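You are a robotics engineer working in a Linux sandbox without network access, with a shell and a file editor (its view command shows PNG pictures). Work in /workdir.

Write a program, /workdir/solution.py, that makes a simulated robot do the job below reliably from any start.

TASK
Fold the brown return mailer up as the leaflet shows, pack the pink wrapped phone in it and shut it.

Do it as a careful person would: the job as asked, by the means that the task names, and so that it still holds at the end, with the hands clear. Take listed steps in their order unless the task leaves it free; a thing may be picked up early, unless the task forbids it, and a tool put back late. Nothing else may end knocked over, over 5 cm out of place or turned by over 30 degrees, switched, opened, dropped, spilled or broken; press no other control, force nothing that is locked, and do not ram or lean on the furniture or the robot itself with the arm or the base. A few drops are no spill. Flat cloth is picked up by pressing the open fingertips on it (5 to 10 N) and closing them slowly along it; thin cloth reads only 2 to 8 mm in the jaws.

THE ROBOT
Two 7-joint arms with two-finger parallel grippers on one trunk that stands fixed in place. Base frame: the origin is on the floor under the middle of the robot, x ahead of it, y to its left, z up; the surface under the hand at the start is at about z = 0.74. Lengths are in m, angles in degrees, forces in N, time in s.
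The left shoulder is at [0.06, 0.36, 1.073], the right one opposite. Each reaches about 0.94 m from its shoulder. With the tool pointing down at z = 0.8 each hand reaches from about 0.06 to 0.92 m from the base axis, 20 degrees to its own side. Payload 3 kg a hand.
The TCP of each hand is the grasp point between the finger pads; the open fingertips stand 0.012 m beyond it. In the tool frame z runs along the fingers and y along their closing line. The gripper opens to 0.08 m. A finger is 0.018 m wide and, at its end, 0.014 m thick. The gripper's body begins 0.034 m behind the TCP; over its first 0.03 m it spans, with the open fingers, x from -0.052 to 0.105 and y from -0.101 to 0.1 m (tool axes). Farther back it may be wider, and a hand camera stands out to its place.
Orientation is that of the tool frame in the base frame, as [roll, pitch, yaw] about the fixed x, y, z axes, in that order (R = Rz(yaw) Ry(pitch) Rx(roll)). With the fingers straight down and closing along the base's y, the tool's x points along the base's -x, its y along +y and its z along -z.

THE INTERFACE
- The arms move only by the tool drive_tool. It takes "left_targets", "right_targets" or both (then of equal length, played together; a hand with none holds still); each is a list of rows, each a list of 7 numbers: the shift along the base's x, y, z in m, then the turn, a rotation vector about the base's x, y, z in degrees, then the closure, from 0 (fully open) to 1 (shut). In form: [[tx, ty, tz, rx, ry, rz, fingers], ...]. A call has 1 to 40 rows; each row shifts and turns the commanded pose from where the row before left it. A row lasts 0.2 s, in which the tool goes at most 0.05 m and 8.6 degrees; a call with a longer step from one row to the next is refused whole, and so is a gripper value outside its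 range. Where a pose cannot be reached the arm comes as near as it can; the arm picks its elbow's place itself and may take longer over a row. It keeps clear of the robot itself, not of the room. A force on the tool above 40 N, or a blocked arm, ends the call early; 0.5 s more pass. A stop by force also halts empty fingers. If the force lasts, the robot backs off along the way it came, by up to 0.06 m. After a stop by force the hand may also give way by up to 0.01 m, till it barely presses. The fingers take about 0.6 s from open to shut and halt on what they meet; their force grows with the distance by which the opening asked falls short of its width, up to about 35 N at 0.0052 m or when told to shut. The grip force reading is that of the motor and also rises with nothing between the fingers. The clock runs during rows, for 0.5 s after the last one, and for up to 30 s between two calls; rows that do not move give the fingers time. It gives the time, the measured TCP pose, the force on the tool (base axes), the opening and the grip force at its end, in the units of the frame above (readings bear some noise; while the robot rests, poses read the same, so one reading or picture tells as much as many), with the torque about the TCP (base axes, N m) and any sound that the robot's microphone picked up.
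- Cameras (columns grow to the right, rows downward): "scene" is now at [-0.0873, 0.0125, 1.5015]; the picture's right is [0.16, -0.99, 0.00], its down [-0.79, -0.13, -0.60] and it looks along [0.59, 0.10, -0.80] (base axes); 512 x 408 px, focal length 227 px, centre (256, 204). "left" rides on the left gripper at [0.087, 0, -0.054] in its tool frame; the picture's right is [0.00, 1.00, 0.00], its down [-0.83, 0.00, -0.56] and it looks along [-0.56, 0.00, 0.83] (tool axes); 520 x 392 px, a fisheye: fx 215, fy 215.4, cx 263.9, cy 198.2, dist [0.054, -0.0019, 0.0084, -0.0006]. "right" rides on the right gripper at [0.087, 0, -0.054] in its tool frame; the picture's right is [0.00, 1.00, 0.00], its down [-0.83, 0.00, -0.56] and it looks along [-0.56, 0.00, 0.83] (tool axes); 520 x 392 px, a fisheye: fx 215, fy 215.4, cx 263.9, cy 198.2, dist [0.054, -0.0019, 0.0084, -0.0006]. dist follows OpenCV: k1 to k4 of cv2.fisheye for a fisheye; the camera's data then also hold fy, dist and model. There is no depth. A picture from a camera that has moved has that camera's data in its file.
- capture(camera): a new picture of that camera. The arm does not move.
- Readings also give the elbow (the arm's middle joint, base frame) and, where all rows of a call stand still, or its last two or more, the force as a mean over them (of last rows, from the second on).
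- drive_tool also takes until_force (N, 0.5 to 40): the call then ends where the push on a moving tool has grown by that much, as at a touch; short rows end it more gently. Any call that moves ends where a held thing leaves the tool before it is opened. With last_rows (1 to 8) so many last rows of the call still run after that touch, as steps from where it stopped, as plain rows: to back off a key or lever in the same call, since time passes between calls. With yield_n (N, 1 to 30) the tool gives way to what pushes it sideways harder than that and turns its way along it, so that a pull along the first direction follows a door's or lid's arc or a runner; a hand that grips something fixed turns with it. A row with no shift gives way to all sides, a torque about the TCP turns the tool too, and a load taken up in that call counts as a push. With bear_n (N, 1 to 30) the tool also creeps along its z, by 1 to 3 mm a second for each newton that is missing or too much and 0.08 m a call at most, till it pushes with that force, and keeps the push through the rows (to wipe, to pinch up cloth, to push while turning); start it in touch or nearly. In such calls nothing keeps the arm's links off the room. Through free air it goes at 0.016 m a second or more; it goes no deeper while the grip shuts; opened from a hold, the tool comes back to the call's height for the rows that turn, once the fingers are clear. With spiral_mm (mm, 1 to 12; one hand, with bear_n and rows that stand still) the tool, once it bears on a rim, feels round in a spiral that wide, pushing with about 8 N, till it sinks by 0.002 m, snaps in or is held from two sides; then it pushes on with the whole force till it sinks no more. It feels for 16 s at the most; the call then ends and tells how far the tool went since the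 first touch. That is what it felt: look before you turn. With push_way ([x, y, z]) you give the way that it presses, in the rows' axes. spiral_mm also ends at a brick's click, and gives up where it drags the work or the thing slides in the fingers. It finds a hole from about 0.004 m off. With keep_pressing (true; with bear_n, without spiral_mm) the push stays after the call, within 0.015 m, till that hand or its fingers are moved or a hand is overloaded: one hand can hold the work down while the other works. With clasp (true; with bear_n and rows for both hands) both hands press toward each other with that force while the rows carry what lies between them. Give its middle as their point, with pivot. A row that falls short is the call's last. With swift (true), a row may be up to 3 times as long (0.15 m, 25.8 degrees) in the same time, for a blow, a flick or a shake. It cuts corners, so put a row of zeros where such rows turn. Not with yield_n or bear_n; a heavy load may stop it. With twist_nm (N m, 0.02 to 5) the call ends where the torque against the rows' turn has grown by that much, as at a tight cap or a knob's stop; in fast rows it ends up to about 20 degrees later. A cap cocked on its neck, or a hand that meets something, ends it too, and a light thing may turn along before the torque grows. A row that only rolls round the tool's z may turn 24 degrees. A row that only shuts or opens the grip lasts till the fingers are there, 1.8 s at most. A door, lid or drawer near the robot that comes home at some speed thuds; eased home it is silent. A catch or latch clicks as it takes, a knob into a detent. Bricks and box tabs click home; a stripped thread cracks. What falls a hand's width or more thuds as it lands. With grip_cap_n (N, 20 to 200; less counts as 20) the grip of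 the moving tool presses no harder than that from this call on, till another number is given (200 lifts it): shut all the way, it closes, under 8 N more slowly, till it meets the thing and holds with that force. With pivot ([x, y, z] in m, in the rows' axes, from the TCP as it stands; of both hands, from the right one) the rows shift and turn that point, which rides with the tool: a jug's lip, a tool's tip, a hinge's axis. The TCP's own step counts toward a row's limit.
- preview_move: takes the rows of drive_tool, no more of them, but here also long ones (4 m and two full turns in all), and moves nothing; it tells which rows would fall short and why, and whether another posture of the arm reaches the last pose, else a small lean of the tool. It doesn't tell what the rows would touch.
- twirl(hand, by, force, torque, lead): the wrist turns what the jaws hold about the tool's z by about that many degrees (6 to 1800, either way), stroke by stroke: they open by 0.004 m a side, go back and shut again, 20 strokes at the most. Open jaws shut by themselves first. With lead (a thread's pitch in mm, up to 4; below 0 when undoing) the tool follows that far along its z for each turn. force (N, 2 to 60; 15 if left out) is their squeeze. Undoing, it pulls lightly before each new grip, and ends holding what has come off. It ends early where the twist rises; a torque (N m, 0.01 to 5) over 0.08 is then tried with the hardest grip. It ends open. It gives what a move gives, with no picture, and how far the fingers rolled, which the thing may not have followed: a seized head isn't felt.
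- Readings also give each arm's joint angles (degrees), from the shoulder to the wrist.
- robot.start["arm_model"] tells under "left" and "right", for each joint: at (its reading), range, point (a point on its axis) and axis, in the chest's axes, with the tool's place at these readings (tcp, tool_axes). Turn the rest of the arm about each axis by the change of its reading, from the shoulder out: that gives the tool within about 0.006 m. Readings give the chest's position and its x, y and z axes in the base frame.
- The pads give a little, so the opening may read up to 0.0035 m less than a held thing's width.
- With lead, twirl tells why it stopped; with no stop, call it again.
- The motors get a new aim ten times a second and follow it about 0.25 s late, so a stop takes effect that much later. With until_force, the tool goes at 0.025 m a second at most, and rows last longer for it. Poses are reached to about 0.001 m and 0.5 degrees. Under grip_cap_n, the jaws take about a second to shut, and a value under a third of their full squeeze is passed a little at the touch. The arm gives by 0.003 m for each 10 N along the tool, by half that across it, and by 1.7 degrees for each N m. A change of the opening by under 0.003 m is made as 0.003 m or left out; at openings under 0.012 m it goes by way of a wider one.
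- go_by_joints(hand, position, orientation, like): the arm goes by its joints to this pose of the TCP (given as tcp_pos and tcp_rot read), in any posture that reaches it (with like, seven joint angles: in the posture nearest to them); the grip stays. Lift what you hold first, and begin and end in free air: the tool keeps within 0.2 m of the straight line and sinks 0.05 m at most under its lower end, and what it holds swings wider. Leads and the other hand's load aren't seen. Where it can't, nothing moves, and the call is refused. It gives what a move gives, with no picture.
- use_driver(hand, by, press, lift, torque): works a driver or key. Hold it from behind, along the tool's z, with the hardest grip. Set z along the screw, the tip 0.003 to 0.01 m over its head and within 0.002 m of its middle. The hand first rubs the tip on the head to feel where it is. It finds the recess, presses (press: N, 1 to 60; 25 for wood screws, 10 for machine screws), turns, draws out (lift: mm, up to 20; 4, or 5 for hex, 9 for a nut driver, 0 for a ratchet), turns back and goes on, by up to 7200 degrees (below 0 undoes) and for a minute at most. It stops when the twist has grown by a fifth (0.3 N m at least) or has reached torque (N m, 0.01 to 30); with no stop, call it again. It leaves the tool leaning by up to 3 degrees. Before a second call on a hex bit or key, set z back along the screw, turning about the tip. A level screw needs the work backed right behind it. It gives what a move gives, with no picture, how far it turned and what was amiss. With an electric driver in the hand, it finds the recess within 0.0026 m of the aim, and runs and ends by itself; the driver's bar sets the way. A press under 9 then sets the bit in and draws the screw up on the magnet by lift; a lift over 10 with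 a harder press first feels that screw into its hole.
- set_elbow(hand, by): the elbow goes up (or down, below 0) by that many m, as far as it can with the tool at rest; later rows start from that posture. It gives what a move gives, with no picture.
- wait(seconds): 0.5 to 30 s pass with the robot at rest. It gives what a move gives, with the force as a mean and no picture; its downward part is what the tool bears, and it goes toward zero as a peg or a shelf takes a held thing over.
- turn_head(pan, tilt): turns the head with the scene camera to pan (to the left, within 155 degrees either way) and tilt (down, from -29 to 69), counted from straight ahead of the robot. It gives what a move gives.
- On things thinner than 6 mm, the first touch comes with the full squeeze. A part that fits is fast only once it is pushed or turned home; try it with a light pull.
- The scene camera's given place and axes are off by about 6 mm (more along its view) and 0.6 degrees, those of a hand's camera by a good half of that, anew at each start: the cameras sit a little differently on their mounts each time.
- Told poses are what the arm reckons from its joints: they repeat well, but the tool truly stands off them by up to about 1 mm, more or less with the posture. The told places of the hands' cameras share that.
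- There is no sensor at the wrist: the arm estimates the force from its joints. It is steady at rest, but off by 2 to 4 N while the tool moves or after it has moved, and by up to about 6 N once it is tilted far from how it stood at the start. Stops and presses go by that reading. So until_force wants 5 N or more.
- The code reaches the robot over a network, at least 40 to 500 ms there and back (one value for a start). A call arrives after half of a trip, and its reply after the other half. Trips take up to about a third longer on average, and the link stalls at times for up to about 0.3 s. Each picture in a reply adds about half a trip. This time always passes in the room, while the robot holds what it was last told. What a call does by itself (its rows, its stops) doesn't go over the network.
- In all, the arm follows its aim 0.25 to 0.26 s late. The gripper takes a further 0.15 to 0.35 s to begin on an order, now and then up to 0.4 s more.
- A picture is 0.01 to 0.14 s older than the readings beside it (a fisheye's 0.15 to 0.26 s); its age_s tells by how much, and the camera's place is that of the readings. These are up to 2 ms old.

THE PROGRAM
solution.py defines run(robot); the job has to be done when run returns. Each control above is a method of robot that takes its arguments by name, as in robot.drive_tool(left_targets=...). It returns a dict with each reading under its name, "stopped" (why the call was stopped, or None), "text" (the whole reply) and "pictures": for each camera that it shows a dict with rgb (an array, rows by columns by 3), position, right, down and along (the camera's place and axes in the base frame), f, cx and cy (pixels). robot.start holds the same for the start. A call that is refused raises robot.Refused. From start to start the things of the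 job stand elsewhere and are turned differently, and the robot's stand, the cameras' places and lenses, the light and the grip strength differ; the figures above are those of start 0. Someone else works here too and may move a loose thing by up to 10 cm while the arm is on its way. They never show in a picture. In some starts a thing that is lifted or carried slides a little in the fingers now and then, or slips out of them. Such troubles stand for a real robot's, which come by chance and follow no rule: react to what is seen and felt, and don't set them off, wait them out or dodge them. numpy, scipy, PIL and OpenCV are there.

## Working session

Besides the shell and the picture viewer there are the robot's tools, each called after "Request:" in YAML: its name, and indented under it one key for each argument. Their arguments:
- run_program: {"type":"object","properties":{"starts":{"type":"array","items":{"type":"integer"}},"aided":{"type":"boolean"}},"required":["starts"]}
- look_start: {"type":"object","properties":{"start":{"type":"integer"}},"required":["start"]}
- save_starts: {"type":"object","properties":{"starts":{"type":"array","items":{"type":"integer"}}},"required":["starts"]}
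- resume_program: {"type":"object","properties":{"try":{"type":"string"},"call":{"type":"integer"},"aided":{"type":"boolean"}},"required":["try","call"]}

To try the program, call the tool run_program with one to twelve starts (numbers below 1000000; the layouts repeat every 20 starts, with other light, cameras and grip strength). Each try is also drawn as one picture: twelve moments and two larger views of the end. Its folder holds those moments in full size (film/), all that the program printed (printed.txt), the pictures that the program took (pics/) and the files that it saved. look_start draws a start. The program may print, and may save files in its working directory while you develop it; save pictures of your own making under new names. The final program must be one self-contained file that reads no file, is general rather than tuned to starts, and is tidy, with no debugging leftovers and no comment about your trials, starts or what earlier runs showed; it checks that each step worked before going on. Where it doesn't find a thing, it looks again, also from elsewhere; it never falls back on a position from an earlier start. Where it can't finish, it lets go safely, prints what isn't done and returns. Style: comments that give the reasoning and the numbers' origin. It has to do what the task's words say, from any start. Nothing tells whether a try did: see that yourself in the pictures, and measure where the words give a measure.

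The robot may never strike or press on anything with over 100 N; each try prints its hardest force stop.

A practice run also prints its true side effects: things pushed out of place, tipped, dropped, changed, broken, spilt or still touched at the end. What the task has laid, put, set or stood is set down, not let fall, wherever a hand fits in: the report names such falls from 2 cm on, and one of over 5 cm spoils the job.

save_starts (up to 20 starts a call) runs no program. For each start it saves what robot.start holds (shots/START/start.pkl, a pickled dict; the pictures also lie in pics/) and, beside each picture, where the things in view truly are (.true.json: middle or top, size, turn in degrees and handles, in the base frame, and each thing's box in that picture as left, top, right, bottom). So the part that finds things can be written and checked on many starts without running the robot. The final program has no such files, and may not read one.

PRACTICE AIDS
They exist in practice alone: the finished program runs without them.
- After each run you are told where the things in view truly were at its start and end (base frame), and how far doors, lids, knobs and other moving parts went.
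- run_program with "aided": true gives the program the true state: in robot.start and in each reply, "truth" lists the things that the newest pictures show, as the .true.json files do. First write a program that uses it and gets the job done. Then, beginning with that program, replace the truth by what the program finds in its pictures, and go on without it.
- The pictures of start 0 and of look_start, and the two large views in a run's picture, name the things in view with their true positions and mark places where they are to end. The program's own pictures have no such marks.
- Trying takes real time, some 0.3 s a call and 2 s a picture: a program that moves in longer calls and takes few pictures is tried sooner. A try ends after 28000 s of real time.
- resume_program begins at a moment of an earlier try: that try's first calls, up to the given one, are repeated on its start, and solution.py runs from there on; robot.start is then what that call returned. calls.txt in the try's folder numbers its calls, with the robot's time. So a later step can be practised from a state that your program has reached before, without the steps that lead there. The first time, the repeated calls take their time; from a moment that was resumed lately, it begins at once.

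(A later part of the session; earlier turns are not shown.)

```bash
cd /workdir; cat src/70_job.py
```

```text
# ---------------------------------------------------------------------------------------------
# The job
# ---------------------------------------------------------------------------------------------

# Card springs back: a crease bent to 124 degrees keeps 62, one held at 148 for 15 s keeps 87.
WALL_PRESS = 148
WALL_HOLD_TIME = 15
WING_HOLD_TIME = 17
PACKED = vec(10, 0, 2 * HALF_CARD)  # off the middle, away from the hand that steadies the box


def ears_of(side):
    return [named("front ear", side), named("back ear", side)]


def strips_of(side):
    return [named(part, side) for part in ("outer", "top", "inner")]


class Job(Watch):
    def __init__(self, robot):
        super().__init__(robot)
        self.undone = "find the mailer and the phone"
        self.spots = []  # (needs, origin) of the stretches of work still to come
        self.latched = set()
        self.phone_in_hand = False

    def run(self):
        self.until("find the mailer and the phone", lambda: self.spots, self.plan, look=False)
        self.until("slide the blank to a free spot", self.in_place, self.slide, tries=7)
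        self.until("raise the front wall", lambda: self.box["front"] > 78, self.raise_front)
        self.until("raise the back wall", lambda: self.box["back"] > 78, self.raise_back)
        self.spots.pop(0)
        self.until("turn the box to face the robot", self.in_place, self.turn)
        for side in SIDES:
            self.until("fold the ears in", lambda: min(self.box[ear] for ear in ears_of(side)) > 72,
                       lambda: self.fold_ears(side))
        for side in SIDES:
            self.until("roll the side walls over", lambda: self.side_done(side), lambda: self.fold_side(side))
        self.until("pack the phone", self.packed, self.pack)
        self.spots.pop(0)
        for side in SIDES:
            self.until("fold the lid's wings", lambda: self.box[named("wing", side)] > 88,
                       lambda: self.fold_wing(side))
        self.until("shut the lid", self.shut, self.close)

    def until(self, what, done, step, tries=4, look=True):
        """Do a step and look at the result, till it is as it should be."""
        self.undone = what
        for _ in range(tries):
            if done():
                return
            try:
                step()
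            except (Snag, self.robot.Refused) as snag:
                print(f"Trying again to {what}: {snag}")
                self.let_go()
            if look:
                self.look()
        if not done():
            raise Snag("it does not work after several tries")

    def let_go(self):
        """Loosen the jaws, draw the fingers straight back and rise, from whatever they were at."""
        arms = self.arms
        for hand in HANDS:
            for _ in range(2):
                try:
                    arms.resync(hand)
                    if arms.aimed(hand).p[2] < TRAVEL - 5:
                        arms.grip(hand, min(arms.width(hand) + 14, OPEN))
                        back = arms.aimed(hand).backed(55).slow(12)
                        arms.go(hand, [back, back.at_least(TRAVEL).slow(25)])
                    break
                except Snag:
                    continue

    # Getting things into place

    def plan(self):
        self.survey()
        # Where the arms have room on all sides and reach best.
        liked = (wall_needs(), vec(440, 110)), (side_needs(), vec(440, 110)), (lid_needs(), vec(410, 50))
        self.spots = [(needs, self.table.best_spot(needs, place)) for needs, place in liked]

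    def goal(self):
        needs, origin = self.spots[0]
        return dict(x=origin[0], y=origin[1], yaw=needs.yaw)

    def in_place(self):
        return apart(self.box, self.goal()) < 15

    def clear_phone(self, way=()):
        """Put the phone aside if it lies where card or fingers will go. Tells whether it did."""
        swept = [BLANK @ spin(Z, yaw).T + vec(x, y) for x, y, yaw in way]
        for needs, origin in self.spots:
            points = needs.points()
            swept.append(points[points[:, 2] < PHONE_HEIGHT + 15] + origin)
        swept = np.vstack(swept)
        if self.table.distance_from(swept)[self.table.index(self.phone.outline())].min() > 20:
            return False
        place = plan_parking(self.table, self.phone, swept)
        self.pick_phone()
        self.arms.set_frame(0, 0, 0)
        self.lay_phone([], on_phone(place, spin(Z, place.yaw) @ X, 0))
        self.phone = place
        self.believe(self.box)
        return True

    def pick_phone(self):
        arms = self.arms
        arms.set_frame(0, 0, 0)
        try:
            for _ in range(4):
                # Of the two ways round, the one with the camera toward the robot or its right.
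                along = spin(Z, self.phone.yaw) @ X
                grasp = on_phone(self.phone, along * np.sign(along @ (spin(Z, 235) @ X)))
                self.fly({RIGHT: grasp.moved(Z * 75)})
                seen = find_phone(self.capture([RIGHT]), self.box["z"])
                if seen is None:
                    self.phone = self.seek_phone()
                    continue
                moved = np.linalg.norm(seen.middle - self.phone.middle) + abs(wrap(2 * (seen.yaw - self.phone.yaw))) / 2
                self.phone = seen
                if moved < 10:
                    break
            else:
                raise Snag("the phone does not stay where it was seen")
            along = spin(Z, self.phone.yaw) @ X
            grasp = on_phone(self.phone, along * np.sign(along @ grasp.R[:, 0]))
            arms.go(RIGHT, [grasp.moved(Z * 25).slow(25), grasp.slow(10)])
            arms.grip(RIGHT, 0)
            self.check_phone_held()
            # Over the trays, and no higher, in case it slips.
            arms.go(RIGHT, [grasp.jaws(0).moved(Z * 32).slow(10)])
        finally:
            self.believe(self.box)

    def check_phone_held(self):
        if abs(self.arms.width(RIGHT) - PHONE_WIDTH) > 8:
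            raise Snag("the phone is not in the jaws")

    def lay_phone(self, way, place):
        arms = self.arms
        arms.go(RIGHT, [pose.slow(20) for pose in way] + [place.moved(Z * 32).slow(20)])
        self.check_phone_held()
        arms.go(RIGHT, [place.moved(Z * 8).slow(10), place.slow(3)])
        arms.grip(RIGHT, PHONE_WIDTH + 7)
        arms.go(RIGHT, [arms.aimed(RIGHT).moved(Z * 50).slow(10)])

    def slide(self):
        """Cage the flat blank between both hands' fingertips and slide it."""
        cage, stretch, way = plan_slide(self.table, self.box, self.spots[0][1])
        if self.clear_phone(way):
            return
        yaw = self.box["yaw"]
        # Pressed 1.4 mm into its edges, the blank clings and lifts a little with the fingers.
        wide, tight, raised, loose = (caging(cage, yaw, *at) for at in ((8, 1), (-1.2, 1), (-1.4, 7), (8, 5)))
        self.approach({hand: wide[hand].moved(Z * 70) for hand in HANDS})
        self.arms.move({hand: descent(wide[hand]) for hand in HANDS})
        self.arms.move({hand: [tight[hand].slow(3), raised[hand].slow(3)] for hand in HANDS})
        self.carry(raised, stretch, 8, 2)
        self.arms.move({hand: [loose[hand], loose[hand].moved(Z * 40)] for hand in HANDS})

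    def turn(self):
        """Lead the box by the top of its upright lid."""
        if self.clear_phone():
            return
        top = on_panel(self.box, "tuck", 0, TUCK_DEPTH)
        pinch = Pose(top - 8 * Z, upright(X), 50)
        self.rest([LEFT])
        self.approach({RIGHT: pinch.moved(Z * 45)})
        self.arms.go(RIGHT, [pinch.slow(15)])
        self.arms.grip(RIGHT, 0)
        self.lead(RIGHT, 15)
        self.arms.grip(RIGHT, 50)
        self.arms.go(RIGHT, [self.arms.aimed(RIGHT).moved(Z * 45)])

    def lead(self, hand, lift):
        """Slide the box to its spot with the hand that holds it, that end lifted off the table."""
        held = self.arms.aimed(hand)
        self.arms.go(hand, [held.moved(Z * lift).slow(5)])
        self.carry({hand: held.moved(Z * lift)}, [list(self.goal().values())], 10, 6)
        self.arms.go(hand, [held.slow(4)])

    # The front and back walls

    def raise_front(self):
        if apart(self.box, self.goal()) > 35:
            return self.slide()
        if self.clear_phone():
            return
        arms, begun = self.arms, self.box["front"]
        hold = holding(22, 16, Y, 20, 64).moved(-Z)
        pin, edge, start = holding(22, 82, Y, 22, 64), prising(0, -6), max(20, begun - 12)
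        self.approach({LEFT: pin.moved(Z * 60), RIGHT: edge.moved(Z * 60)})
        arms.spread(LEFT)
        self.expect({"front": 87, "back": 8, **{named("front ear", side): -10 for side in SIDES}})
        if begun < 15:
            # No finger gets under flat card. So the front edge is prised up, about the back crease,
            # till that crease keeps a bend that leaves the edge in the air.
            arms.move({LEFT: pinning(pin), RIGHT: descent(edge)})
            arms.go(RIGHT, [prising(0, 0).slow(3), prising(0, 4.3).slow(1.5)]
                    + [prising(angle, 4.3) for angle in (0, 1, 3, *range(6, 43, 4))]
                    + [prising(*at) for at in ((37, 2), (31, 0), (25, -2), (20, -12))])
            ramp = on_front(20)
            arms.go(RIGHT, [ramp.moved(vec(0, -25, 25)), ramp.moved(-25 * Y), ramp.slow(8)])
            arms.go(LEFT, [pin.moved(Z * 13).slow(5), pin.moved(Z * 40)] + pinning(hold, 20))
        else:
            arms.go(RIGHT, [on_front(start).moved(vec(0, -25, 60)), on_front(start).moved(-25 * Y)])
            arms.go(LEFT, pinning(hold, 60))
            arms.go(RIGHT, [on_front(start).slow(8)])
        arms.go(RIGHT, [on_front(angle) for angle in steps(start, 140, 6)])
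        arms.go(LEFT, [hold.moved(Z * 13).slow(5), hold.moved(vec(0, 60, 60))])
        self.press_wall(RIGHT, FRONT_CREASE, -Y, WALL_PRESS)
        arms.go(RIGHT, [on_front(angle) for angle in range(144, 69, -6)] + [on_front(70).moved(vec(0, -20, 40))])

    def press_wall(self, hand, crease, outward, angle):
        """Press a wall down to that angle, by the fingertips' measured height, and let it set."""
        arms = self.arms
        pose = beside(outer_face(crease, outward, Z, angle, 34), outward, 16, 70)
        depth = 0
        for _ in range(8):
            arms.go(hand, [pose.moved(-Z * depth).slow(2)], still=1)
            short = arms.actual(hand).p[2] - pose.p[2]
            if short < 0.7 or arms.force(hand)[2] > 28:
                break
            depth += min(3, short + 1)
        arms.go(hand, [pose.moved(-1.5 * Z).slow(4)])
        arms.wait(WALL_HOLD_TIME)

    def raise_back(self):
        arms, start = self.arms, max(5, self.box["back"] - 3 if self.box["back"] < 30 else self.box["back"] - 10)
        behind = on_back(start).moved(25 * Y)
        self.approach({LEFT: behind.moved(Z * 60), RIGHT: BACK_HOLD.moved(Z * 90)})
        self.expect({"back": 87, "front": self.box["front"], "lid": 0, "tuck": 0,
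                     **{named(part, side): 0 for part in ("back ear", "wing") for side in SIDES}})
        arms.move({LEFT: [behind.slow(20)], RIGHT: pinning(BACK_HOLD)})
        arms.go(LEFT, [on_back(start).slow(8)] + [on_back(angle) for angle in steps(start, 125, 5)])
        # The fingers slide down to the wall itself, lest the lid's crease give way instead.
        down = zip((128, 131, 134, 136, 137, 138), (96, 84, 72, 60, 48, 36))
        arms.move({LEFT: [on_back(*at) for at in down],
                   RIGHT: [BACK_HOLD.moved(Z * 13).slow(5), BACK_HOLD.moved(vec(-40, 0, 60))]})
        self.press_wall(LEFT, BACK_CREASE, Y, WALL_PRESS + 2)
        up = zip(range(148, 81, -6), (36, 38, 42, 48, 56, 66, 78, 92, 108, 126, 146, 165))
        arms.go(LEFT, [on_back(*at) for at in up] + [on_back(80).moved(vec(0, 20, 30))])

    # The ears and the side walls

    def fold_ears(self, side):
        if apart(self.box, self.goal()) > 35:
            return self.turn()
        if self.clear_phone():
            return
        arms, worker, holder = self.arms, hand_at(side), hand_at(-side)
        walls = {-1: self.box["front"], 1: self.box["back"]}
        ears = dict(zip(walls, (self.box[ear] for ear in ears_of(side))))
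        hold, aside = ear_hold(side), past_ear(side, -1, 60, 0).moved(Z * 100)
        self.approach({worker: aside, holder: hold.moved(Z * 100)}, elbow_in=worker)
        self.expect({**dict.fromkeys(ears_of(side), 85), "front": 80, "back": 80})
        arms.go(holder, pinning(hold, 60))
        # Shut fingers sweep an ear round and in, till it keeps about 60 degrees.
        round_and_in = ((33, 10), (28, 28), (17, 43), (0, 46), (-11, 46), (20, 46))
        flat = [wall for wall in walls if ears[wall] < 45]
        if flat:
            clear = at_ear(side, -1, 58, 0, 85).moved(vec(side * 20, -20, 90))
            arms.go(worker, [clear])
            for wall in flat:
                behind = min(0, 46 * sin(ears[wall])) - 16
                arms.go(worker, [at_ear(side, wall, 58, behind, walls[wall]), at_ear(side, wall, 33, behind, walls[wall])]
                        + [at_ear(side, wall, *at, walls[wall]).slow(10) for at in round_and_in]
                        + [at_ear(side, wall, 58, 46, walls[wall])])
            arms.go(worker, [clear, aside])
        # One finger then presses it back almost onto its wall, so that it keeps a right angle.
        arms.go(worker, [past_ear(side, -1, 34, 20).moved(Z * 40)])
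        for wall in walls:
            arms.go(worker, [past_ear(side, wall, 34, 20)]
                    + [past_ear(side, wall, *at).slow(10) for at in ((0, 24), (-18, 25), (-28, 16), (-31, 8))], still=2)
            arms.go(worker, [past_ear(side, wall, *at).slow(12) for at in ((-22, 22), (0, 26), (34, 24))])
        arms.move({worker: [past_ear(side, 1, 64, 44).moved(Z * 100)],
                   holder: [hold.moved(Z * 13).slow(5), hold.moved(Z * 70), hold.moved(vec(-60 * side, -30, 130))]})

    def side_done(self, side):
        return side in self.latched and self.box[named("outer", side)] > 80

    def fold_side(self, side):
        if apart(self.box, self.goal()) > 35:
            return self.turn()
        if self.clear_phone():
            return
        arms, worker, holder = self.arms, hand_at(side), hand_at(-side)
        outward, begun = side * X, self.box[named("outer", side)]
        pinch, ramp = on_front_wall(-42 * side, 22, 25, 48), under_side(side, 16)
        self.approach({holder: pinch.moved(vec(-30 * side, -10, 110)), worker: ramp.moved(40 * outward + 100 * Z)})
        self.expect({**dict.fromkeys(strips_of(side), 90), "front": 88, "back": 88, "lid": 0})
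        self.latched.discard(side)
        arms.go(holder, [pinch.moved(Z * 35), pinch.slow(12)])
        arms.spread(holder)
        arms.grip(holder, 0)
        pinch = pinch.jaws(0)
        if begun < 15:
            # Tipped back by its front wall, the box lifts the side flap off the table; a sloping
            # finger goes under the flap, and the box is set down again.
            arms.go(worker, [ramp.moved(25 * outward + 25 * Z), ramp.moved(25 * outward).slow(8)])
            tipped = [pinch.turned(spin(X, -angle), vec(0, HALF_WIDTH + 1)) for angle in (0, 3, 8, 14, 20, 26)]
            arms.go(holder, tipped)
            arms.go(worker, [ramp.slow(8)])
            arms.go(holder, tipped[::-1] + [pinch.moved(-1.5 * Z)])
            arms.go(worker, [under_side(side, angle) for angle in (19, *range(24, 66, 5), 58, 50, 42, 34)]
                    + [under_side(side, 34).moved(30 * outward + 10 * Z)])
        if not self.latched:
            self.straighten_back(side)
        self.roll_over(side)
        arms.grip(holder, 40)
        arms.go(holder, [arms.aimed(holder).backed(45).slow(15)])

    def straighten_back(self, side):
        """The ears have pushed the back wall out; a push on the lid brings it upright again."""
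        hand = hand_at(side)

        def behind_lid(y, z):
            return touching(vec(60 * side, y + HALF_FINGER + HALF_CARD, z), upright(-Y), 0)

        self.arms.go(hand, [self.arms.aimed(hand).at_least(TRAVEL), behind_lid(135, 205), behind_lid(135, 162),
                            behind_lid(38, 162).slow(15)], still=1)
        self.arms.go(hand, [behind_lid(75, 162), behind_lid(75, 205), behind_lid(0, 205).moved(side * 140 * X)])

    def roll_over(self, side):
        arms, hand, clicks = self.arms, hand_at(side), self.arms.clicks
        first = raising_side(side, 26)
        arms.go(hand, [first.moved(vec(30 * side, 0, 40)), first.moved(side * 15 * X)])
        arms.spread(hand)
        arms.go(hand, [raising_side(side, angle) for angle in (26, *steps(26, 90, 6))]
                + [rolling_side(side, angle) for angle in range(10, 91, 10)])
        # Astride the wall, the inner finger takes the inner strip down and draws it to the wall.
        arms.go(hand, [astride_side(side, 59, 38, 44).slow(5), astride_side(side, 61, 26, 36).slow(5)])
        for x, height in ((66, 18), (70.5, 13.5), (75, 10.5), (79, 8.5)):
            arms.go(hand, [astride_side(side, x, height, 95.5 - x).slow(4)], still=1)
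        # The tab takes its slot only within a millimetre, so the jaws narrow by halves of one.
        for width in np.arange(11.5, 8.4, -0.5):
            if arms.clicks > clicks:
                break
            arms.go(hand, [astride_side(side, 90.2 - 8, 12, 16)], still=1)
            arms.go(hand, [astride_side(side, 90.2 - width / 2, height, width) for height in (12, 12, 12, 10, 8)], still=1)
        arms.grip(hand, 26)
        arms.go(hand, [arms.aimed(hand).moved(Z * 58).slow(10)])
        # A press of about 14 N on the ridge seats the tab.
        ridge = touching(vec(95 * side, -8, RIDGE + HALF_CARD), upright(-Y), 0)
        arms.go(hand, [ridge.moved(Z * 14)], still=3)
        arms.go(hand, [ridge.moved(Z * 2).slow(6), ridge.moved(-6 * Z).slow(2)], still=1)
        arms.go(hand, [ridge.moved(Z * 22), ridge.moved(vec(80 * side, 0, 80))])
        if arms.clicks > clicks:
            self.latched.add(side)

    # The phone and the lid

    def packed(self):
        offset = self.arms.axes.T @ (self.phone.middle - self.arms.origin)
        return abs(offset[0]) < 30 and abs(offset[1]) < 28

    def pack(self):
        arms = self.arms
        pinch = on_front_wall(-56, 32, 28, 44)
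        self.approach({LEFT: pinch.moved(Z * 70)})
        arms.go(LEFT, [pinch.moved(Z * 35), pinch.slow(12)])
        arms.spread(LEFT)
        arms.grip(LEFT, 0)
        self.pick_phone()
        # The hand is wider than the box: it comes in over the front wall and pushes the lid back.
        self.expect({"lid": -30})
        place = on_phone(Phone(PACKED, 0), X, 0)
        round_the_box = [place.moved(vec(230, arms.aimed(RIGHT).p[1], 29)), place.moved(vec(230, -105, 29))]
        over_the_wall = [place.moved(vec(5, y, z)) for y, z in ((-105, 29), (-105, 47), (0, 47))]
        self.lay_phone(round_the_box[int(arms.aimed(RIGHT).p[1] < 0):] + over_the_wall, place)
        arms.go(RIGHT, [place.jaws(None).moved(at).slow(15) for at in (vec(0, -60, 70), vec(120, -80, 120))])
        self.spots[0] = self.spots[-1]
        self.lead(LEFT, 3)
        arms.grip(LEFT, 36)
        arms.go(LEFT, [arms.aimed(LEFT).backed(45).slow(15), arms.aimed(LEFT).moved(vec(-100, -10, 110))])

    def fold_wing(self, side):
        """One hand holds the lid upright; the other folds the wing round and pinches it flat."""
        arms, worker, holder = self.arms, hand_at(side), hand_at(-side)
        lid = self.box["back"] + self.box["lid"] - 89
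        with_tuck = side == SIDES[-1] and self.box["tuck"] < 45
        behind = folding_wing(side, -20, 24)
        self.approach({holder: on_lid_top(side, lid, 60, 60), worker: behind.moved(vec(110 * side, -30, 40))})
        self.expect({named("wing", side): 100, "lid": -10, **({"tuck": 60} if with_tuck else {})})
        arms.go(holder, [on_lid_top(side, lid, 60).slow(12)])
        arms.grip(holder, 0)
        arms.go(holder, [on_lid_top(side, angle, 0, -0.5) for angle in steps(lid, 0, 4)])
        # The finger's back pushes farther and farther out, so that the other finger clears the lid.
        round_to = [folding_wing(side, angle, np.interp(angle, (30, 50, 60, 90), (24, 27, 29, 40)))
                    for angle in range(-10, 91, 10)]
        arms.go(worker, [behind.moved(side * 40 * X), behind] + round_to
                + [folding_wing(side, angle, 26) for angle in range(100, 141, 10)] + [folding_wing(side, 145, 28, 30)]
                + [at_wing(side, vec(side * x, -out), width) for x, out, width in ((52, 15, 24), (50, 12, 16))])
        arms.go(worker, [at_wing(side, vec(side * 50, -4.5), 6).jaws(0)], still=3)
        pinched = arms.reply["t"]
        arms.grip(holder, 40)
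        arms.go(holder, [on_lid_top(side, 0, 50, 50)])
        if with_tuck:
            self.fold_tuck(side)
        arms.wait(np.clip(WING_HOLD_TIME - (arms.reply["t"] - pinched), 0.5, 30))
        off = [at_wing(side, vec(side * x, -out), 40) for x, out in ((70, 26), (100, 26), (150, 26))]
        arms.go(worker, [at_wing(side, vec(side * 52, -22), 36).slow(6), off[0].slow(10), off[1].slow(10),
                         off[2].moved(Z * 28)])

    def fold_tuck(self, side):
        """While the other hand's pinch on the wing holds the lid."""
        hand, behind = hand_at(-side), folding_tuck(side, -18, 33)
        round_to = [folding_tuck(side, angle, np.interp(angle, (40, 60, 90), (32, 35, 45))) for angle in range(-10, 91, 10)]
        self.arms.go(hand, [behind.moved(Z * 25), behind] + round_to
                     + [folding_tuck(side, angle, 31) for angle in range(100, 126, 5)], still=2)
        free = folding_tuck(side, 90.5, 31)
        self.arms.go(hand, [folding_tuck(side, angle, 31) for angle in (115, 105, 95)]
                     + [free.moved(Z * 25), free.moved(Z * 70)])

    def shut(self):
        return self.box["back"] + self.box["lid"] > 174

    def close(self):
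        arms, pusher, hook = self.arms, RIGHT, LEFT
        lid, tuck = self.box["back"] + self.box["lid"] - 89, self.box["tuck"]
        over = drawing_lid(lid, tuck, 10)
        self.rest([hook])
        self.approach({pusher: over.moved(Z * 50)}, elbow_in=pusher)
        self.expect({"lid": 91, "tuck": 90, **{named("wing", side): 92 for side in SIDES}})
        arms.go(pusher, [over.slow(10)] + [drawing_lid(angle, tuck).slow(8) for angle in (lid, *steps(lid, 60, 5))])
        # The other hand takes the lid over; the pusher will slide the box 5 mm back against it.
        grip = hooking(hook, 30).moved(5 * Y)
        arms.go(hook, [grip.moved(vec(-160, 50, 160)), grip.moved(vec(-60, 50, 70)), grip.moved(vec(0, 30, 40)),
                       grip.moved(vec(0, 4, 6)), grip.slow(3)])
        shifted = arms.origin + arms.axes @ (5 * Y)
        self.believe(dict(self.box, x=shifted[0], y=shifted[1]))
        arms.move({pusher: [arms.aimed(pusher).moved(vec(0, -12, 8)), on_tuck(30, 45, 32)],
                   hook: [hooking(hook, 30).moved(-1.5 * Z).slow(2)]})
        arms.go(pusher, [on_tuck(30, angle) for angle in (55, 65, 75, 85, 95, 102, 108, 112)])
        # The tuck flap, held bent past a right angle, goes in behind the front wall.
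        for opening, y, z in ((26, -39, 61), (22, -41, 58), (18, -44, 57), (15, -46.5, 57)):
            arms.move({hook: [hooking(hook, opening).moved(-2 * Z).slow(2)], pusher: [before_tuck(vec(0, y, z)).slow(2)]})
        arms.go(pusher, [before_tuck(vec(0, -60, 60)).slow(5), before_tuck(vec(0, -120, 100))])
        home = hooking(hook, 0, 12, 72)
        arms.go(hook, [hooking(hook, *at).moved(-2.5 * Z).slow(3) for at in ((10, 28, 62), (5, 20, 66), (0, 12, 72))]
                + [home.moved(-4 * Z).slow(2)], still=2)
        arms.go(hook, [home.moved(vec(0, 3, 10)).slow(3), home.moved(vec(0, 3, 60))])
```

```bash
cd /workdir; cat src/20_card.py src/40_poses.py src/90_run.py
```

```text
# ---------------------------------------------------------------------------------------------
# The mailer and the hands as shapes
# ---------------------------------------------------------------------------------------------

# Sizes of the blank, measured in rectified pictures of it. The creases lie at mid thickness.
HALF_CARD = 1.5
HALF_LENGTH = 93.3  # middle of the base to a side wall's crease
HALF_WIDTH = 51.5  # middle of the base to the front or back wall's crease
FRONT_HEIGHT = 44.0
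BACK_HEIGHT = 45.0
EAR_CREASE = 90.0
OUTER_HEIGHT, TOP_WIDTH, INNER_HEIGHT = 45.1, 6.8, 41.3  # the three strips of a side wall
SIDE_FLAP = OUTER_HEIGHT + TOP_WIDTH + INNER_HEIGHT
LID_DEPTH = 99.8
WING_CREASE = 82.0
TUCK_DEPTH = 39.0
LID_FLAP = BACK_HEIGHT + LID_DEPTH + TUCK_DEPTH
SIDES = (1, -1)


class Panel(NamedTuple):
    """Its plane has u along its crease and v away from it; way turns the parent's axes to these."""

    parent: str
    crease: tuple
    way: float
    outline: list


def named(part, side):
    return f"{part} {side:+d}"


def mirrored(half):
    return half + [(-u, v) for u, v in reversed(half)]


def make_panels():
    def strip(half, depth):
        return mirrored([(half, 0), (half, depth)])

    panels = {
        "base": Panel(None, (0, 0), 0, mirrored([(HALF_LENGTH, -HALF_WIDTH), (HALF_LENGTH, HALF_WIDTH)])),
        "front": Panel("base", (0, -HALF_WIDTH), 180, mirrored(
            [(EAR_CREASE, 0), (EAR_CREASE, FRONT_HEIGHT), (11, FRONT_HEIGHT), (7, 37), (2, 34)])),
        "back": Panel("base", (0, HALF_WIDTH), 0, strip(EAR_CREASE, BACK_HEIGHT)),
        "lid": Panel("back", (0, BACK_HEIGHT), 0, strip(WING_CREASE, LID_DEPTH)),
        "tuck": Panel("lid", (0, LID_DEPTH), 0, mirrored(
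            [(76, 0), (76, 17), (73, 28), (65, 36), (54, TUCK_DEPTH)])),
    }
    ear = [(1.6, 0), (42.6, 0), (42.6, 22), (28, 46), (1.6, 46)]
    wing = [(1, 0), (93, 0), (81, 34), (42, 34), (20, 23), (8, 13)]
    inner = mirrored([(48, 0), (46, INNER_HEIGHT), (10, INNER_HEIGHT), (9, 46)])
    for s in SIDES:
        outer, top = named("outer", s), named("top", s)
        panels.update({
            outer: Panel("base", (s * HALF_LENGTH, 0), -90 * s, strip(51, OUTER_HEIGHT)),
            top: Panel(outer, (0, OUTER_HEIGHT), 0, strip(50, TOP_WIDTH)),
            named("inner", s): Panel(top, (0, TOP_WIDTH), 0, inner),
            named("front ear", s): Panel("front", (-s * EAR_CREASE, 0), 90 * s, [(s * u, v) for u, v in ear]),
            named("back ear", s): Panel("back", (s * EAR_CREASE, 0), -90 * s, [(-s * u, v) for u, v in ear]),
            named("wing", s): Panel("lid", (s * WING_CREASE, 0), -90 * s, [(-s * u, v) for u, v in wing]),
        })
    return panels


PANELS = make_panels()
CREASES = list(PANELS)[1:]


def lineage(name):
    return [name] + lineage(PANELS[name].parent) if name else []


def rim_samples(spacing=5.0):
    """Points along every outline: their panel, place and tangent, and the panel's creases."""
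    owner, place, tangent = [], [], []
    for index, panel in enumerate(PANELS.values()):
        corners = np.array([vec(u, v) for u, v in panel.outline])
        for a, b in zip(corners, np.roll(corners, -1, axis=0)):
            count = int(np.ceil(np.linalg.norm(b - a) / spacing))
            # The corner itself has no one tangent; it serves only for drawing.
            for share in np.r_[0, (np.arange(count) + 0.5) / count]:
                owner.append(index)
                place.append(a + share * (b - a))
                tangent.append((b - a) / np.linalg.norm(b - a) * (share > 0))
    return np.array(owner), np.array(place), np.array(tangent)


RIM_OWNER, RIM_PLACE, RIM_TANGENT = rim_samples()
RIM_STARTS = np.flatnonzero(np.diff(RIM_OWNER)) + 1
# MOVES[panel, crease]: whether turning the crease carries the panel along.
MOVES = np.array([[crease in lineage(name) for crease in CREASES] for name in PANELS])


def flat_blank(x, y, yaw, z):
    """A state of the mailer: its pose, how far it rocks about the back crease, each crease's angle."""
    return dict(dict.fromkeys(CREASES, 0.0), x=x, y=y, z=z, yaw=yaw, rock=0.0)


def panel_frames(state):
    """Origins and axes of all panels in the base frame."""
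    level = spin(Z, state["yaw"])
    axes = level @ spin(X, state["rock"])
    pivot = vec(0, HALF_WIDTH)
    frames = {"base": (vec(state["x"], state["y"], state["z"] + HALF_CARD) + (level - axes) @ pivot, axes)}
    for name in CREASES:
        panel = PANELS[name]
        origin, axes = frames[panel.parent]
        a, b = panel.way, state[name]
        bend = np.array([[cos(a), -sin(a) * cos(b), sin(a) * sin(b)],
                         [sin(a), cos(a) * cos(b), -cos(a) * sin(b)],
                         [0, sin(b), cos(b)]])
        frames[name] = (origin + axes @ vec(*panel.crease), axes @ bend)
    origins, axes = zip(*frames.values())
    return np.array(origins), np.array(axes)


def on_panel(state, name, u, v):
    """A point of a panel, in the box frame."""
    origins, axes = panel_frames(dict(state, x=0, y=0, z=0, yaw=0))
    index = list(PANELS).index(name)
    return origins[index] + axes[index] @ vec(u, v)


def rim(state):
    """The rim samples in the base frame, with their tangents and their panels' normals."""
    origins, axes = panel_frames(state)
    own = axes[RIM_OWNER]
    return (origins[RIM_OWNER] + np.einsum("nij,nj->ni", own, RIM_PLACE),
            np.einsum("nij,nj->ni", own, RIM_TANGENT), own[:, :, 2])


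def hand_blocks(width):
    """A hand as blocks (low corner, high corner) in its tool frame."""
    half = width / 2
    blocks = [((-32, -102, -100), (32, 102, -44)), ((-22, -102, -44), (22, 102, -34)),  # body
              ((-52, -17, -83), (-26, 17, -42)),  # the box opposite the camera
              ((-50, -50, -270), (50, 50, -100)),  # wrist
              ((-9, half, -6), (9, half + 14, TIP)), ((-9, -half - 14, -6), (9, -half, TIP)),
              ((-11, half + 2, -34), (11, half + 26, -6)), ((-11, -half - 26, -34), (11, -half - 2, -6)),
              ((30, -18, -80), (105, 18, -44))]  # camera; must stay last
    return np.array(blocks, float)


def block_points(low, high, spacing):
    lines = [np.linspace(a, b, int(np.ceil((b - a) / spacing)) + 1) for a, b in zip(low, high)]
    return np.stack(np.meshgrid(*lines), axis=-1).reshape(-1, 3)


def hand_points(pose):
    return np.vstack([block_points(*block, 35) for block in hand_blocks(pose.w)]) @ pose.R.T + pose.p


def lowest(points, cell=15):
    """Of the points over each cell of the table, the lowest."""
    points = points[np.argsort(points[:, 2])]
    return points[np.unique(np.floor(points[:, :2] / cell), axis=0, return_index=True)[1]]


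# ---------------------------------------------------------------------------------------------
# Hand poses for the folds, in the box frame
# ---------------------------------------------------------------------------------------------

LID_CREASE = vec(0, HALF_WIDTH + 0.8, HALF_CARD + BACK_HEIGHT)  # with the back wall at 89 degrees
RIDGE = HALF_CARD + OUTER_HEIGHT  # height of a side wall's upper creases
TRAVEL = 220.0  # at this height the fingertips pass 20 mm over the upright lid and its tuck flap


def outer_face(crease, flat, fold, angle, radius):
    """A point on the outer face of a flap that has turned by angle from flat toward fold."""
    return (crease + radius * (flat * cos(angle) + fold * sin(angle))
            + HALF_CARD * (flat * sin(angle) - fold * cos(angle)))


def beside(point, outward, lean, width):
    """Both fingers side by side along a crease, their inner lower edge at point."""
    return touching(point, leaning(outward, lean, outward), width, -HALF_FINGER)


def one_finger(point, R, width, which, back=False, corner=0.0):
    """The finger that lies toward which has the end of its pad, or of its back, at point."""
    line = R[:, 1] * np.sign(R[:, 1] @ which)
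    return touching(point - line * (width / 2 + FINGER * back), R, width, corner)


def holding(x, y, toward, lean, width):
    """Open fingertips that pin the flat card. 8 mm of overtravel make about 20 N."""
    return touching(vec(x, y, 2 * HALF_CARD - 8.5), leaning(toward, lean, toward), width, HALF_FINGER)


def pinning(pose, height=22):
    return [pose.moved(Z * (height + 9)), pose.moved(Z * 13).slow(8), pose.slow(2.5)]


def sweeping(crease, outward, length, angle, lean, inset, width):
    """Fingers that fold a flap: first its edge rides up their face, then they ride on the flap."""
    if angle + lean < 90:
        point = outer_face(crease, outward, Z, angle, length) - inset * (outward * sin(lean) + Z * cos(lean))
    else:
        point = outer_face(crease, outward, Z, angle, length - inset)
    return beside(point, outward, lean, width)


# The blank can be caged by its tuck and front edges, or by the ends of its side flaps.
CAGES = (((vec(0, HALF_WIDTH + LID_FLAP), Y), (vec(0, -HALF_WIDTH - FRONT_HEIGHT), -Y)),
         ((vec(HALF_LENGTH + SIDE_FLAP, 0), X), (vec(-HALF_LENGTH - SIDE_FLAP, 0), -X)))


def caging(cage, yaw, gap, height):
    """Both hands at opposite edges of the flat blank. 58 mm straddle the notch and the tabs."""
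    edges = sorted(CAGES[cage], key=lambda edge: -(spin(Z, yaw) @ edge[1])[1])
    return {hand: beside(edge + outward * gap + Z * height, outward, 0, 58)
            for hand, (edge, outward) in zip(HANDS, edges)}


def prising(angle, push):
    """A pad pushed against the front edge, lifting base and front wall about the back crease."""
    radius = 2 * HALF_WIDTH + FRONT_HEIGHT - push
    point = vec(25, HALF_WIDTH - radius * cos(angle), 0.8 + radius * sin(angle))
    return one_finger(point, leaning(-Y, 4, -X), 46, -Y)


# The two hands work 22 to 30 mm off the middle on opposite sides, so that their bodies pass.
FRONT_CREASE = vec(-22, 1 - HALF_WIDTH, HALF_CARD)
BACK_CREASE = vec(-30, HALF_WIDTH, HALF_CARD)


def on_front(angle):
    # Over 26 degrees of lean the camera would meet the table, until the wall has risen.
    return sweeping(FRONT_CREASE, -Y, FRONT_HEIGHT, angle, np.interp(angle, (22, 60, 100, 140, 172), (26, 35, 35, 26, 6)),
                    np.interp(angle, (22, 45, 130), (7, 6, 11)), 70)


def on_back(angle, radius=None):
    """The back wall is raised by way of the lid, which stays in line with it."""
    inset = np.interp(angle, (45, 85, 135), (9, 14, 90)) if radius is None else LID_FLAP - radius
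    return sweeping(BACK_CREASE, Y, LID_FLAP, angle, np.interp(angle, (10, 30, 90, 135, 160), (26, 45, 48, 25, 15)),
                    inset, 70)


BACK_HOLD = holding(-160, 0, -X, 22, 72)  # on the near side flap, out of the way of the falling lid


def at_ear(side, wall, out, inward, wall_angle):
    """Shut fingers, laid nearly level to pass under the lid's wing. wall is -1 for the front.

    Their pushing edge is out from the ear's crease along x and inward from it along y.
    """
    height = 23 + HALF_FINGER * sin(58)
    crease = HALF_WIDTH + height / np.tan(np.radians(wall_angle))
    point = vec(side * (EAR_CREASE + out), wall * (crease - inward + FINGER), height)
    return touching(point, leaning(side * X, 58, Z), 0, HALF_FINGER)


def past_ear(side, wall, out, inward):
    """One finger of the open hand, thin enough to press an ear almost flat on its wall."""
    lean, height = (16, 27) if wall > 0 else (3, 12)  # at the back the hand leans away from the lid
    crease = HALF_WIDTH + 0.15 * height  # the walls stand at about 81 degrees by then
    point = vec(side * (EAR_CREASE + out), wall * (crease - inward), height)
    return one_finger(point, leaning(-Y, lean, -Y), OPEN, -side * X, back=True, corner=-HALF_FINGER * wall)


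def ear_hold(side):
    return holding(-100 * side, 0, -Y, 8, 76)


def on_front_wall(x, lean, height, width):
    """Jaws astride the standing front wall, which they will hold at 88 degrees."""
    outward = np.sign(x) * X
    return touching(vec(x, -HALF_WIDTH - 0.7, height), spin(X, 2) @ leaning(outward, lean, outward), width)


def under_side(side, angle):
    return sweeping(vec(side * HALF_LENGTH, -22, HALF_CARD), side * X, SIDE_FLAP, angle,
                    np.interp(angle, (10, 35), (26, 35)), np.interp(angle, (10, 30), (11, 12)), 0)


def raising_side(side, angle):
    """The back of the inner finger bears 10 mm under the side flap's edge."""
    outward, lean = side * X, np.interp(angle, (20, 50, 80), (15, 12, 0))
    edge = outer_face(vec(side * HALF_LENGTH, 0, HALF_CARD), outward, Z, angle, SIDE_FLAP)
    point = edge - 10 * (outward * sin(lean) + Z * cos(lean))
    return one_finger(point, leaning(outward, lean, -Y), 44, -outward, back=True)


def rolling_side(side, angle):
    """The same finger lays the flap's upper part over the ears."""
    radius = TOP_WIDTH + np.interp(angle, (50, 90), (32, 41))
    point = outer_face(vec(side * HALF_LENGTH, 0, RIDGE), Z, -side * X, angle, radius)
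    return one_finger(point, upright(-Y), 44, -side * X, back=True)


def astride_side(side, x, height, width):
    """Jaws astride the side wall, the inner finger's pad at x."""
    return one_finger(vec(side * x, 0, height), upright(-Y), width, -side * X)


def on_lid_top(side, lid, width, above=0):
    """Jaws over the flat tuck flap, down to the lid, at the end whose wing is to be folded."""
    pose = touching(LID_CREASE + vec(55 * side, 0, LID_DEPTH - 2 + above), leaning(-side * X, 4, -side * X), width)
    return pose.turned(spin(X, lid), LID_CREASE)


def at_wing(side, point, width, back=False):
    """The hand comes in nearly level from the side, astride the upright lid's edge."""
    return one_finger(LID_CREASE + point + Z * 70.5, leaning(side * X, 70, -Z), width, -Y, back, -HALF_FINGER)


def folding_wing(side, angle, radius, width=50):
    """The front finger pushes the wing round with its back, and past 90 degrees with its pad."""
    return at_wing(side, outer_face(side * WING_CREASE * X, side * X, -Y, angle, radius), width, angle <= 90)


def folding_tuck(side, angle, radius):
    """As for a wing, from above, by the hand that is not at that side's wing."""
    point = outer_face(LID_CREASE + vec(25 * side, 0, LID_DEPTH), Z, -Y, angle, radius)
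    return one_finger(point, upright(-side * X), 50, -Y, angle <= 90)


def drawing_lid(lid, tuck, gap=-1.5):
    """Fingertips on the bent tuck flap, 8 mm past its crease, draw the lid forward and down."""
    R = leaning(-Y, np.clip(lid - 35, 0, 28), -Y)
    up, back = spin(X, lid) @ Z, spin(X, lid) @ Y
    normal = spin(X, lid + tuck) @ Y
    point = outer_face(LID_CREASE + LID_DEPTH * up, up, -back, tuck, 8)
    return touching(point + normal * (gap + HALF_FINGER * abs(R[:, 0] @ normal)), R, 60)


def before_tuck(point):
    return beside(point, -Y, 28, 60)


def on_tuck(opening, angle, radius=29):
    """The fingers on the tuck flap, bent by angle, of a lid that stands that far open."""
    along, down = spin(X, 90 - opening) @ Z, -spin(X, 90 - opening) @ Y
    return before_tuck(outer_face(LID_CREASE + LID_DEPTH * along, along, down, angle, radius))


def hooking(hand, opening, lean=36, width=59):
    """One finger behind the back wall, the other on the lid, so that the pushes balance."""
    reach = width * cos(lean) - 1.2
    point = LID_CREASE + vec(0, -reach, reach * np.tan(np.radians(opening)) + HALF_CARD / cos(opening))
    return one_finger(point, leaning(Y, lean, -OUTWARD[hand] * X), width, -Y)


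def on_phone(phone, camera, width=OPEN, height=10):
    """Jaws across the phone, in the frame in which it is given."""
    return touching(phone.middle + Z * height, upright(camera), width)


def hand_at(side):
    """With the box facing the robot, its +x end lies to the robot's right."""
    return RIGHT if side > 0 else LEFT


def run(robot):
    job = Job(robot)
    try:
        job.run()
    except (Snag, robot.Refused) as snag:
        job.let_go()
        print(f"Not done: could not {job.undone} ({snag}), nor do the steps after it.")
        return
    print("The mailer is folded, with the phone in it, and shut.")
```

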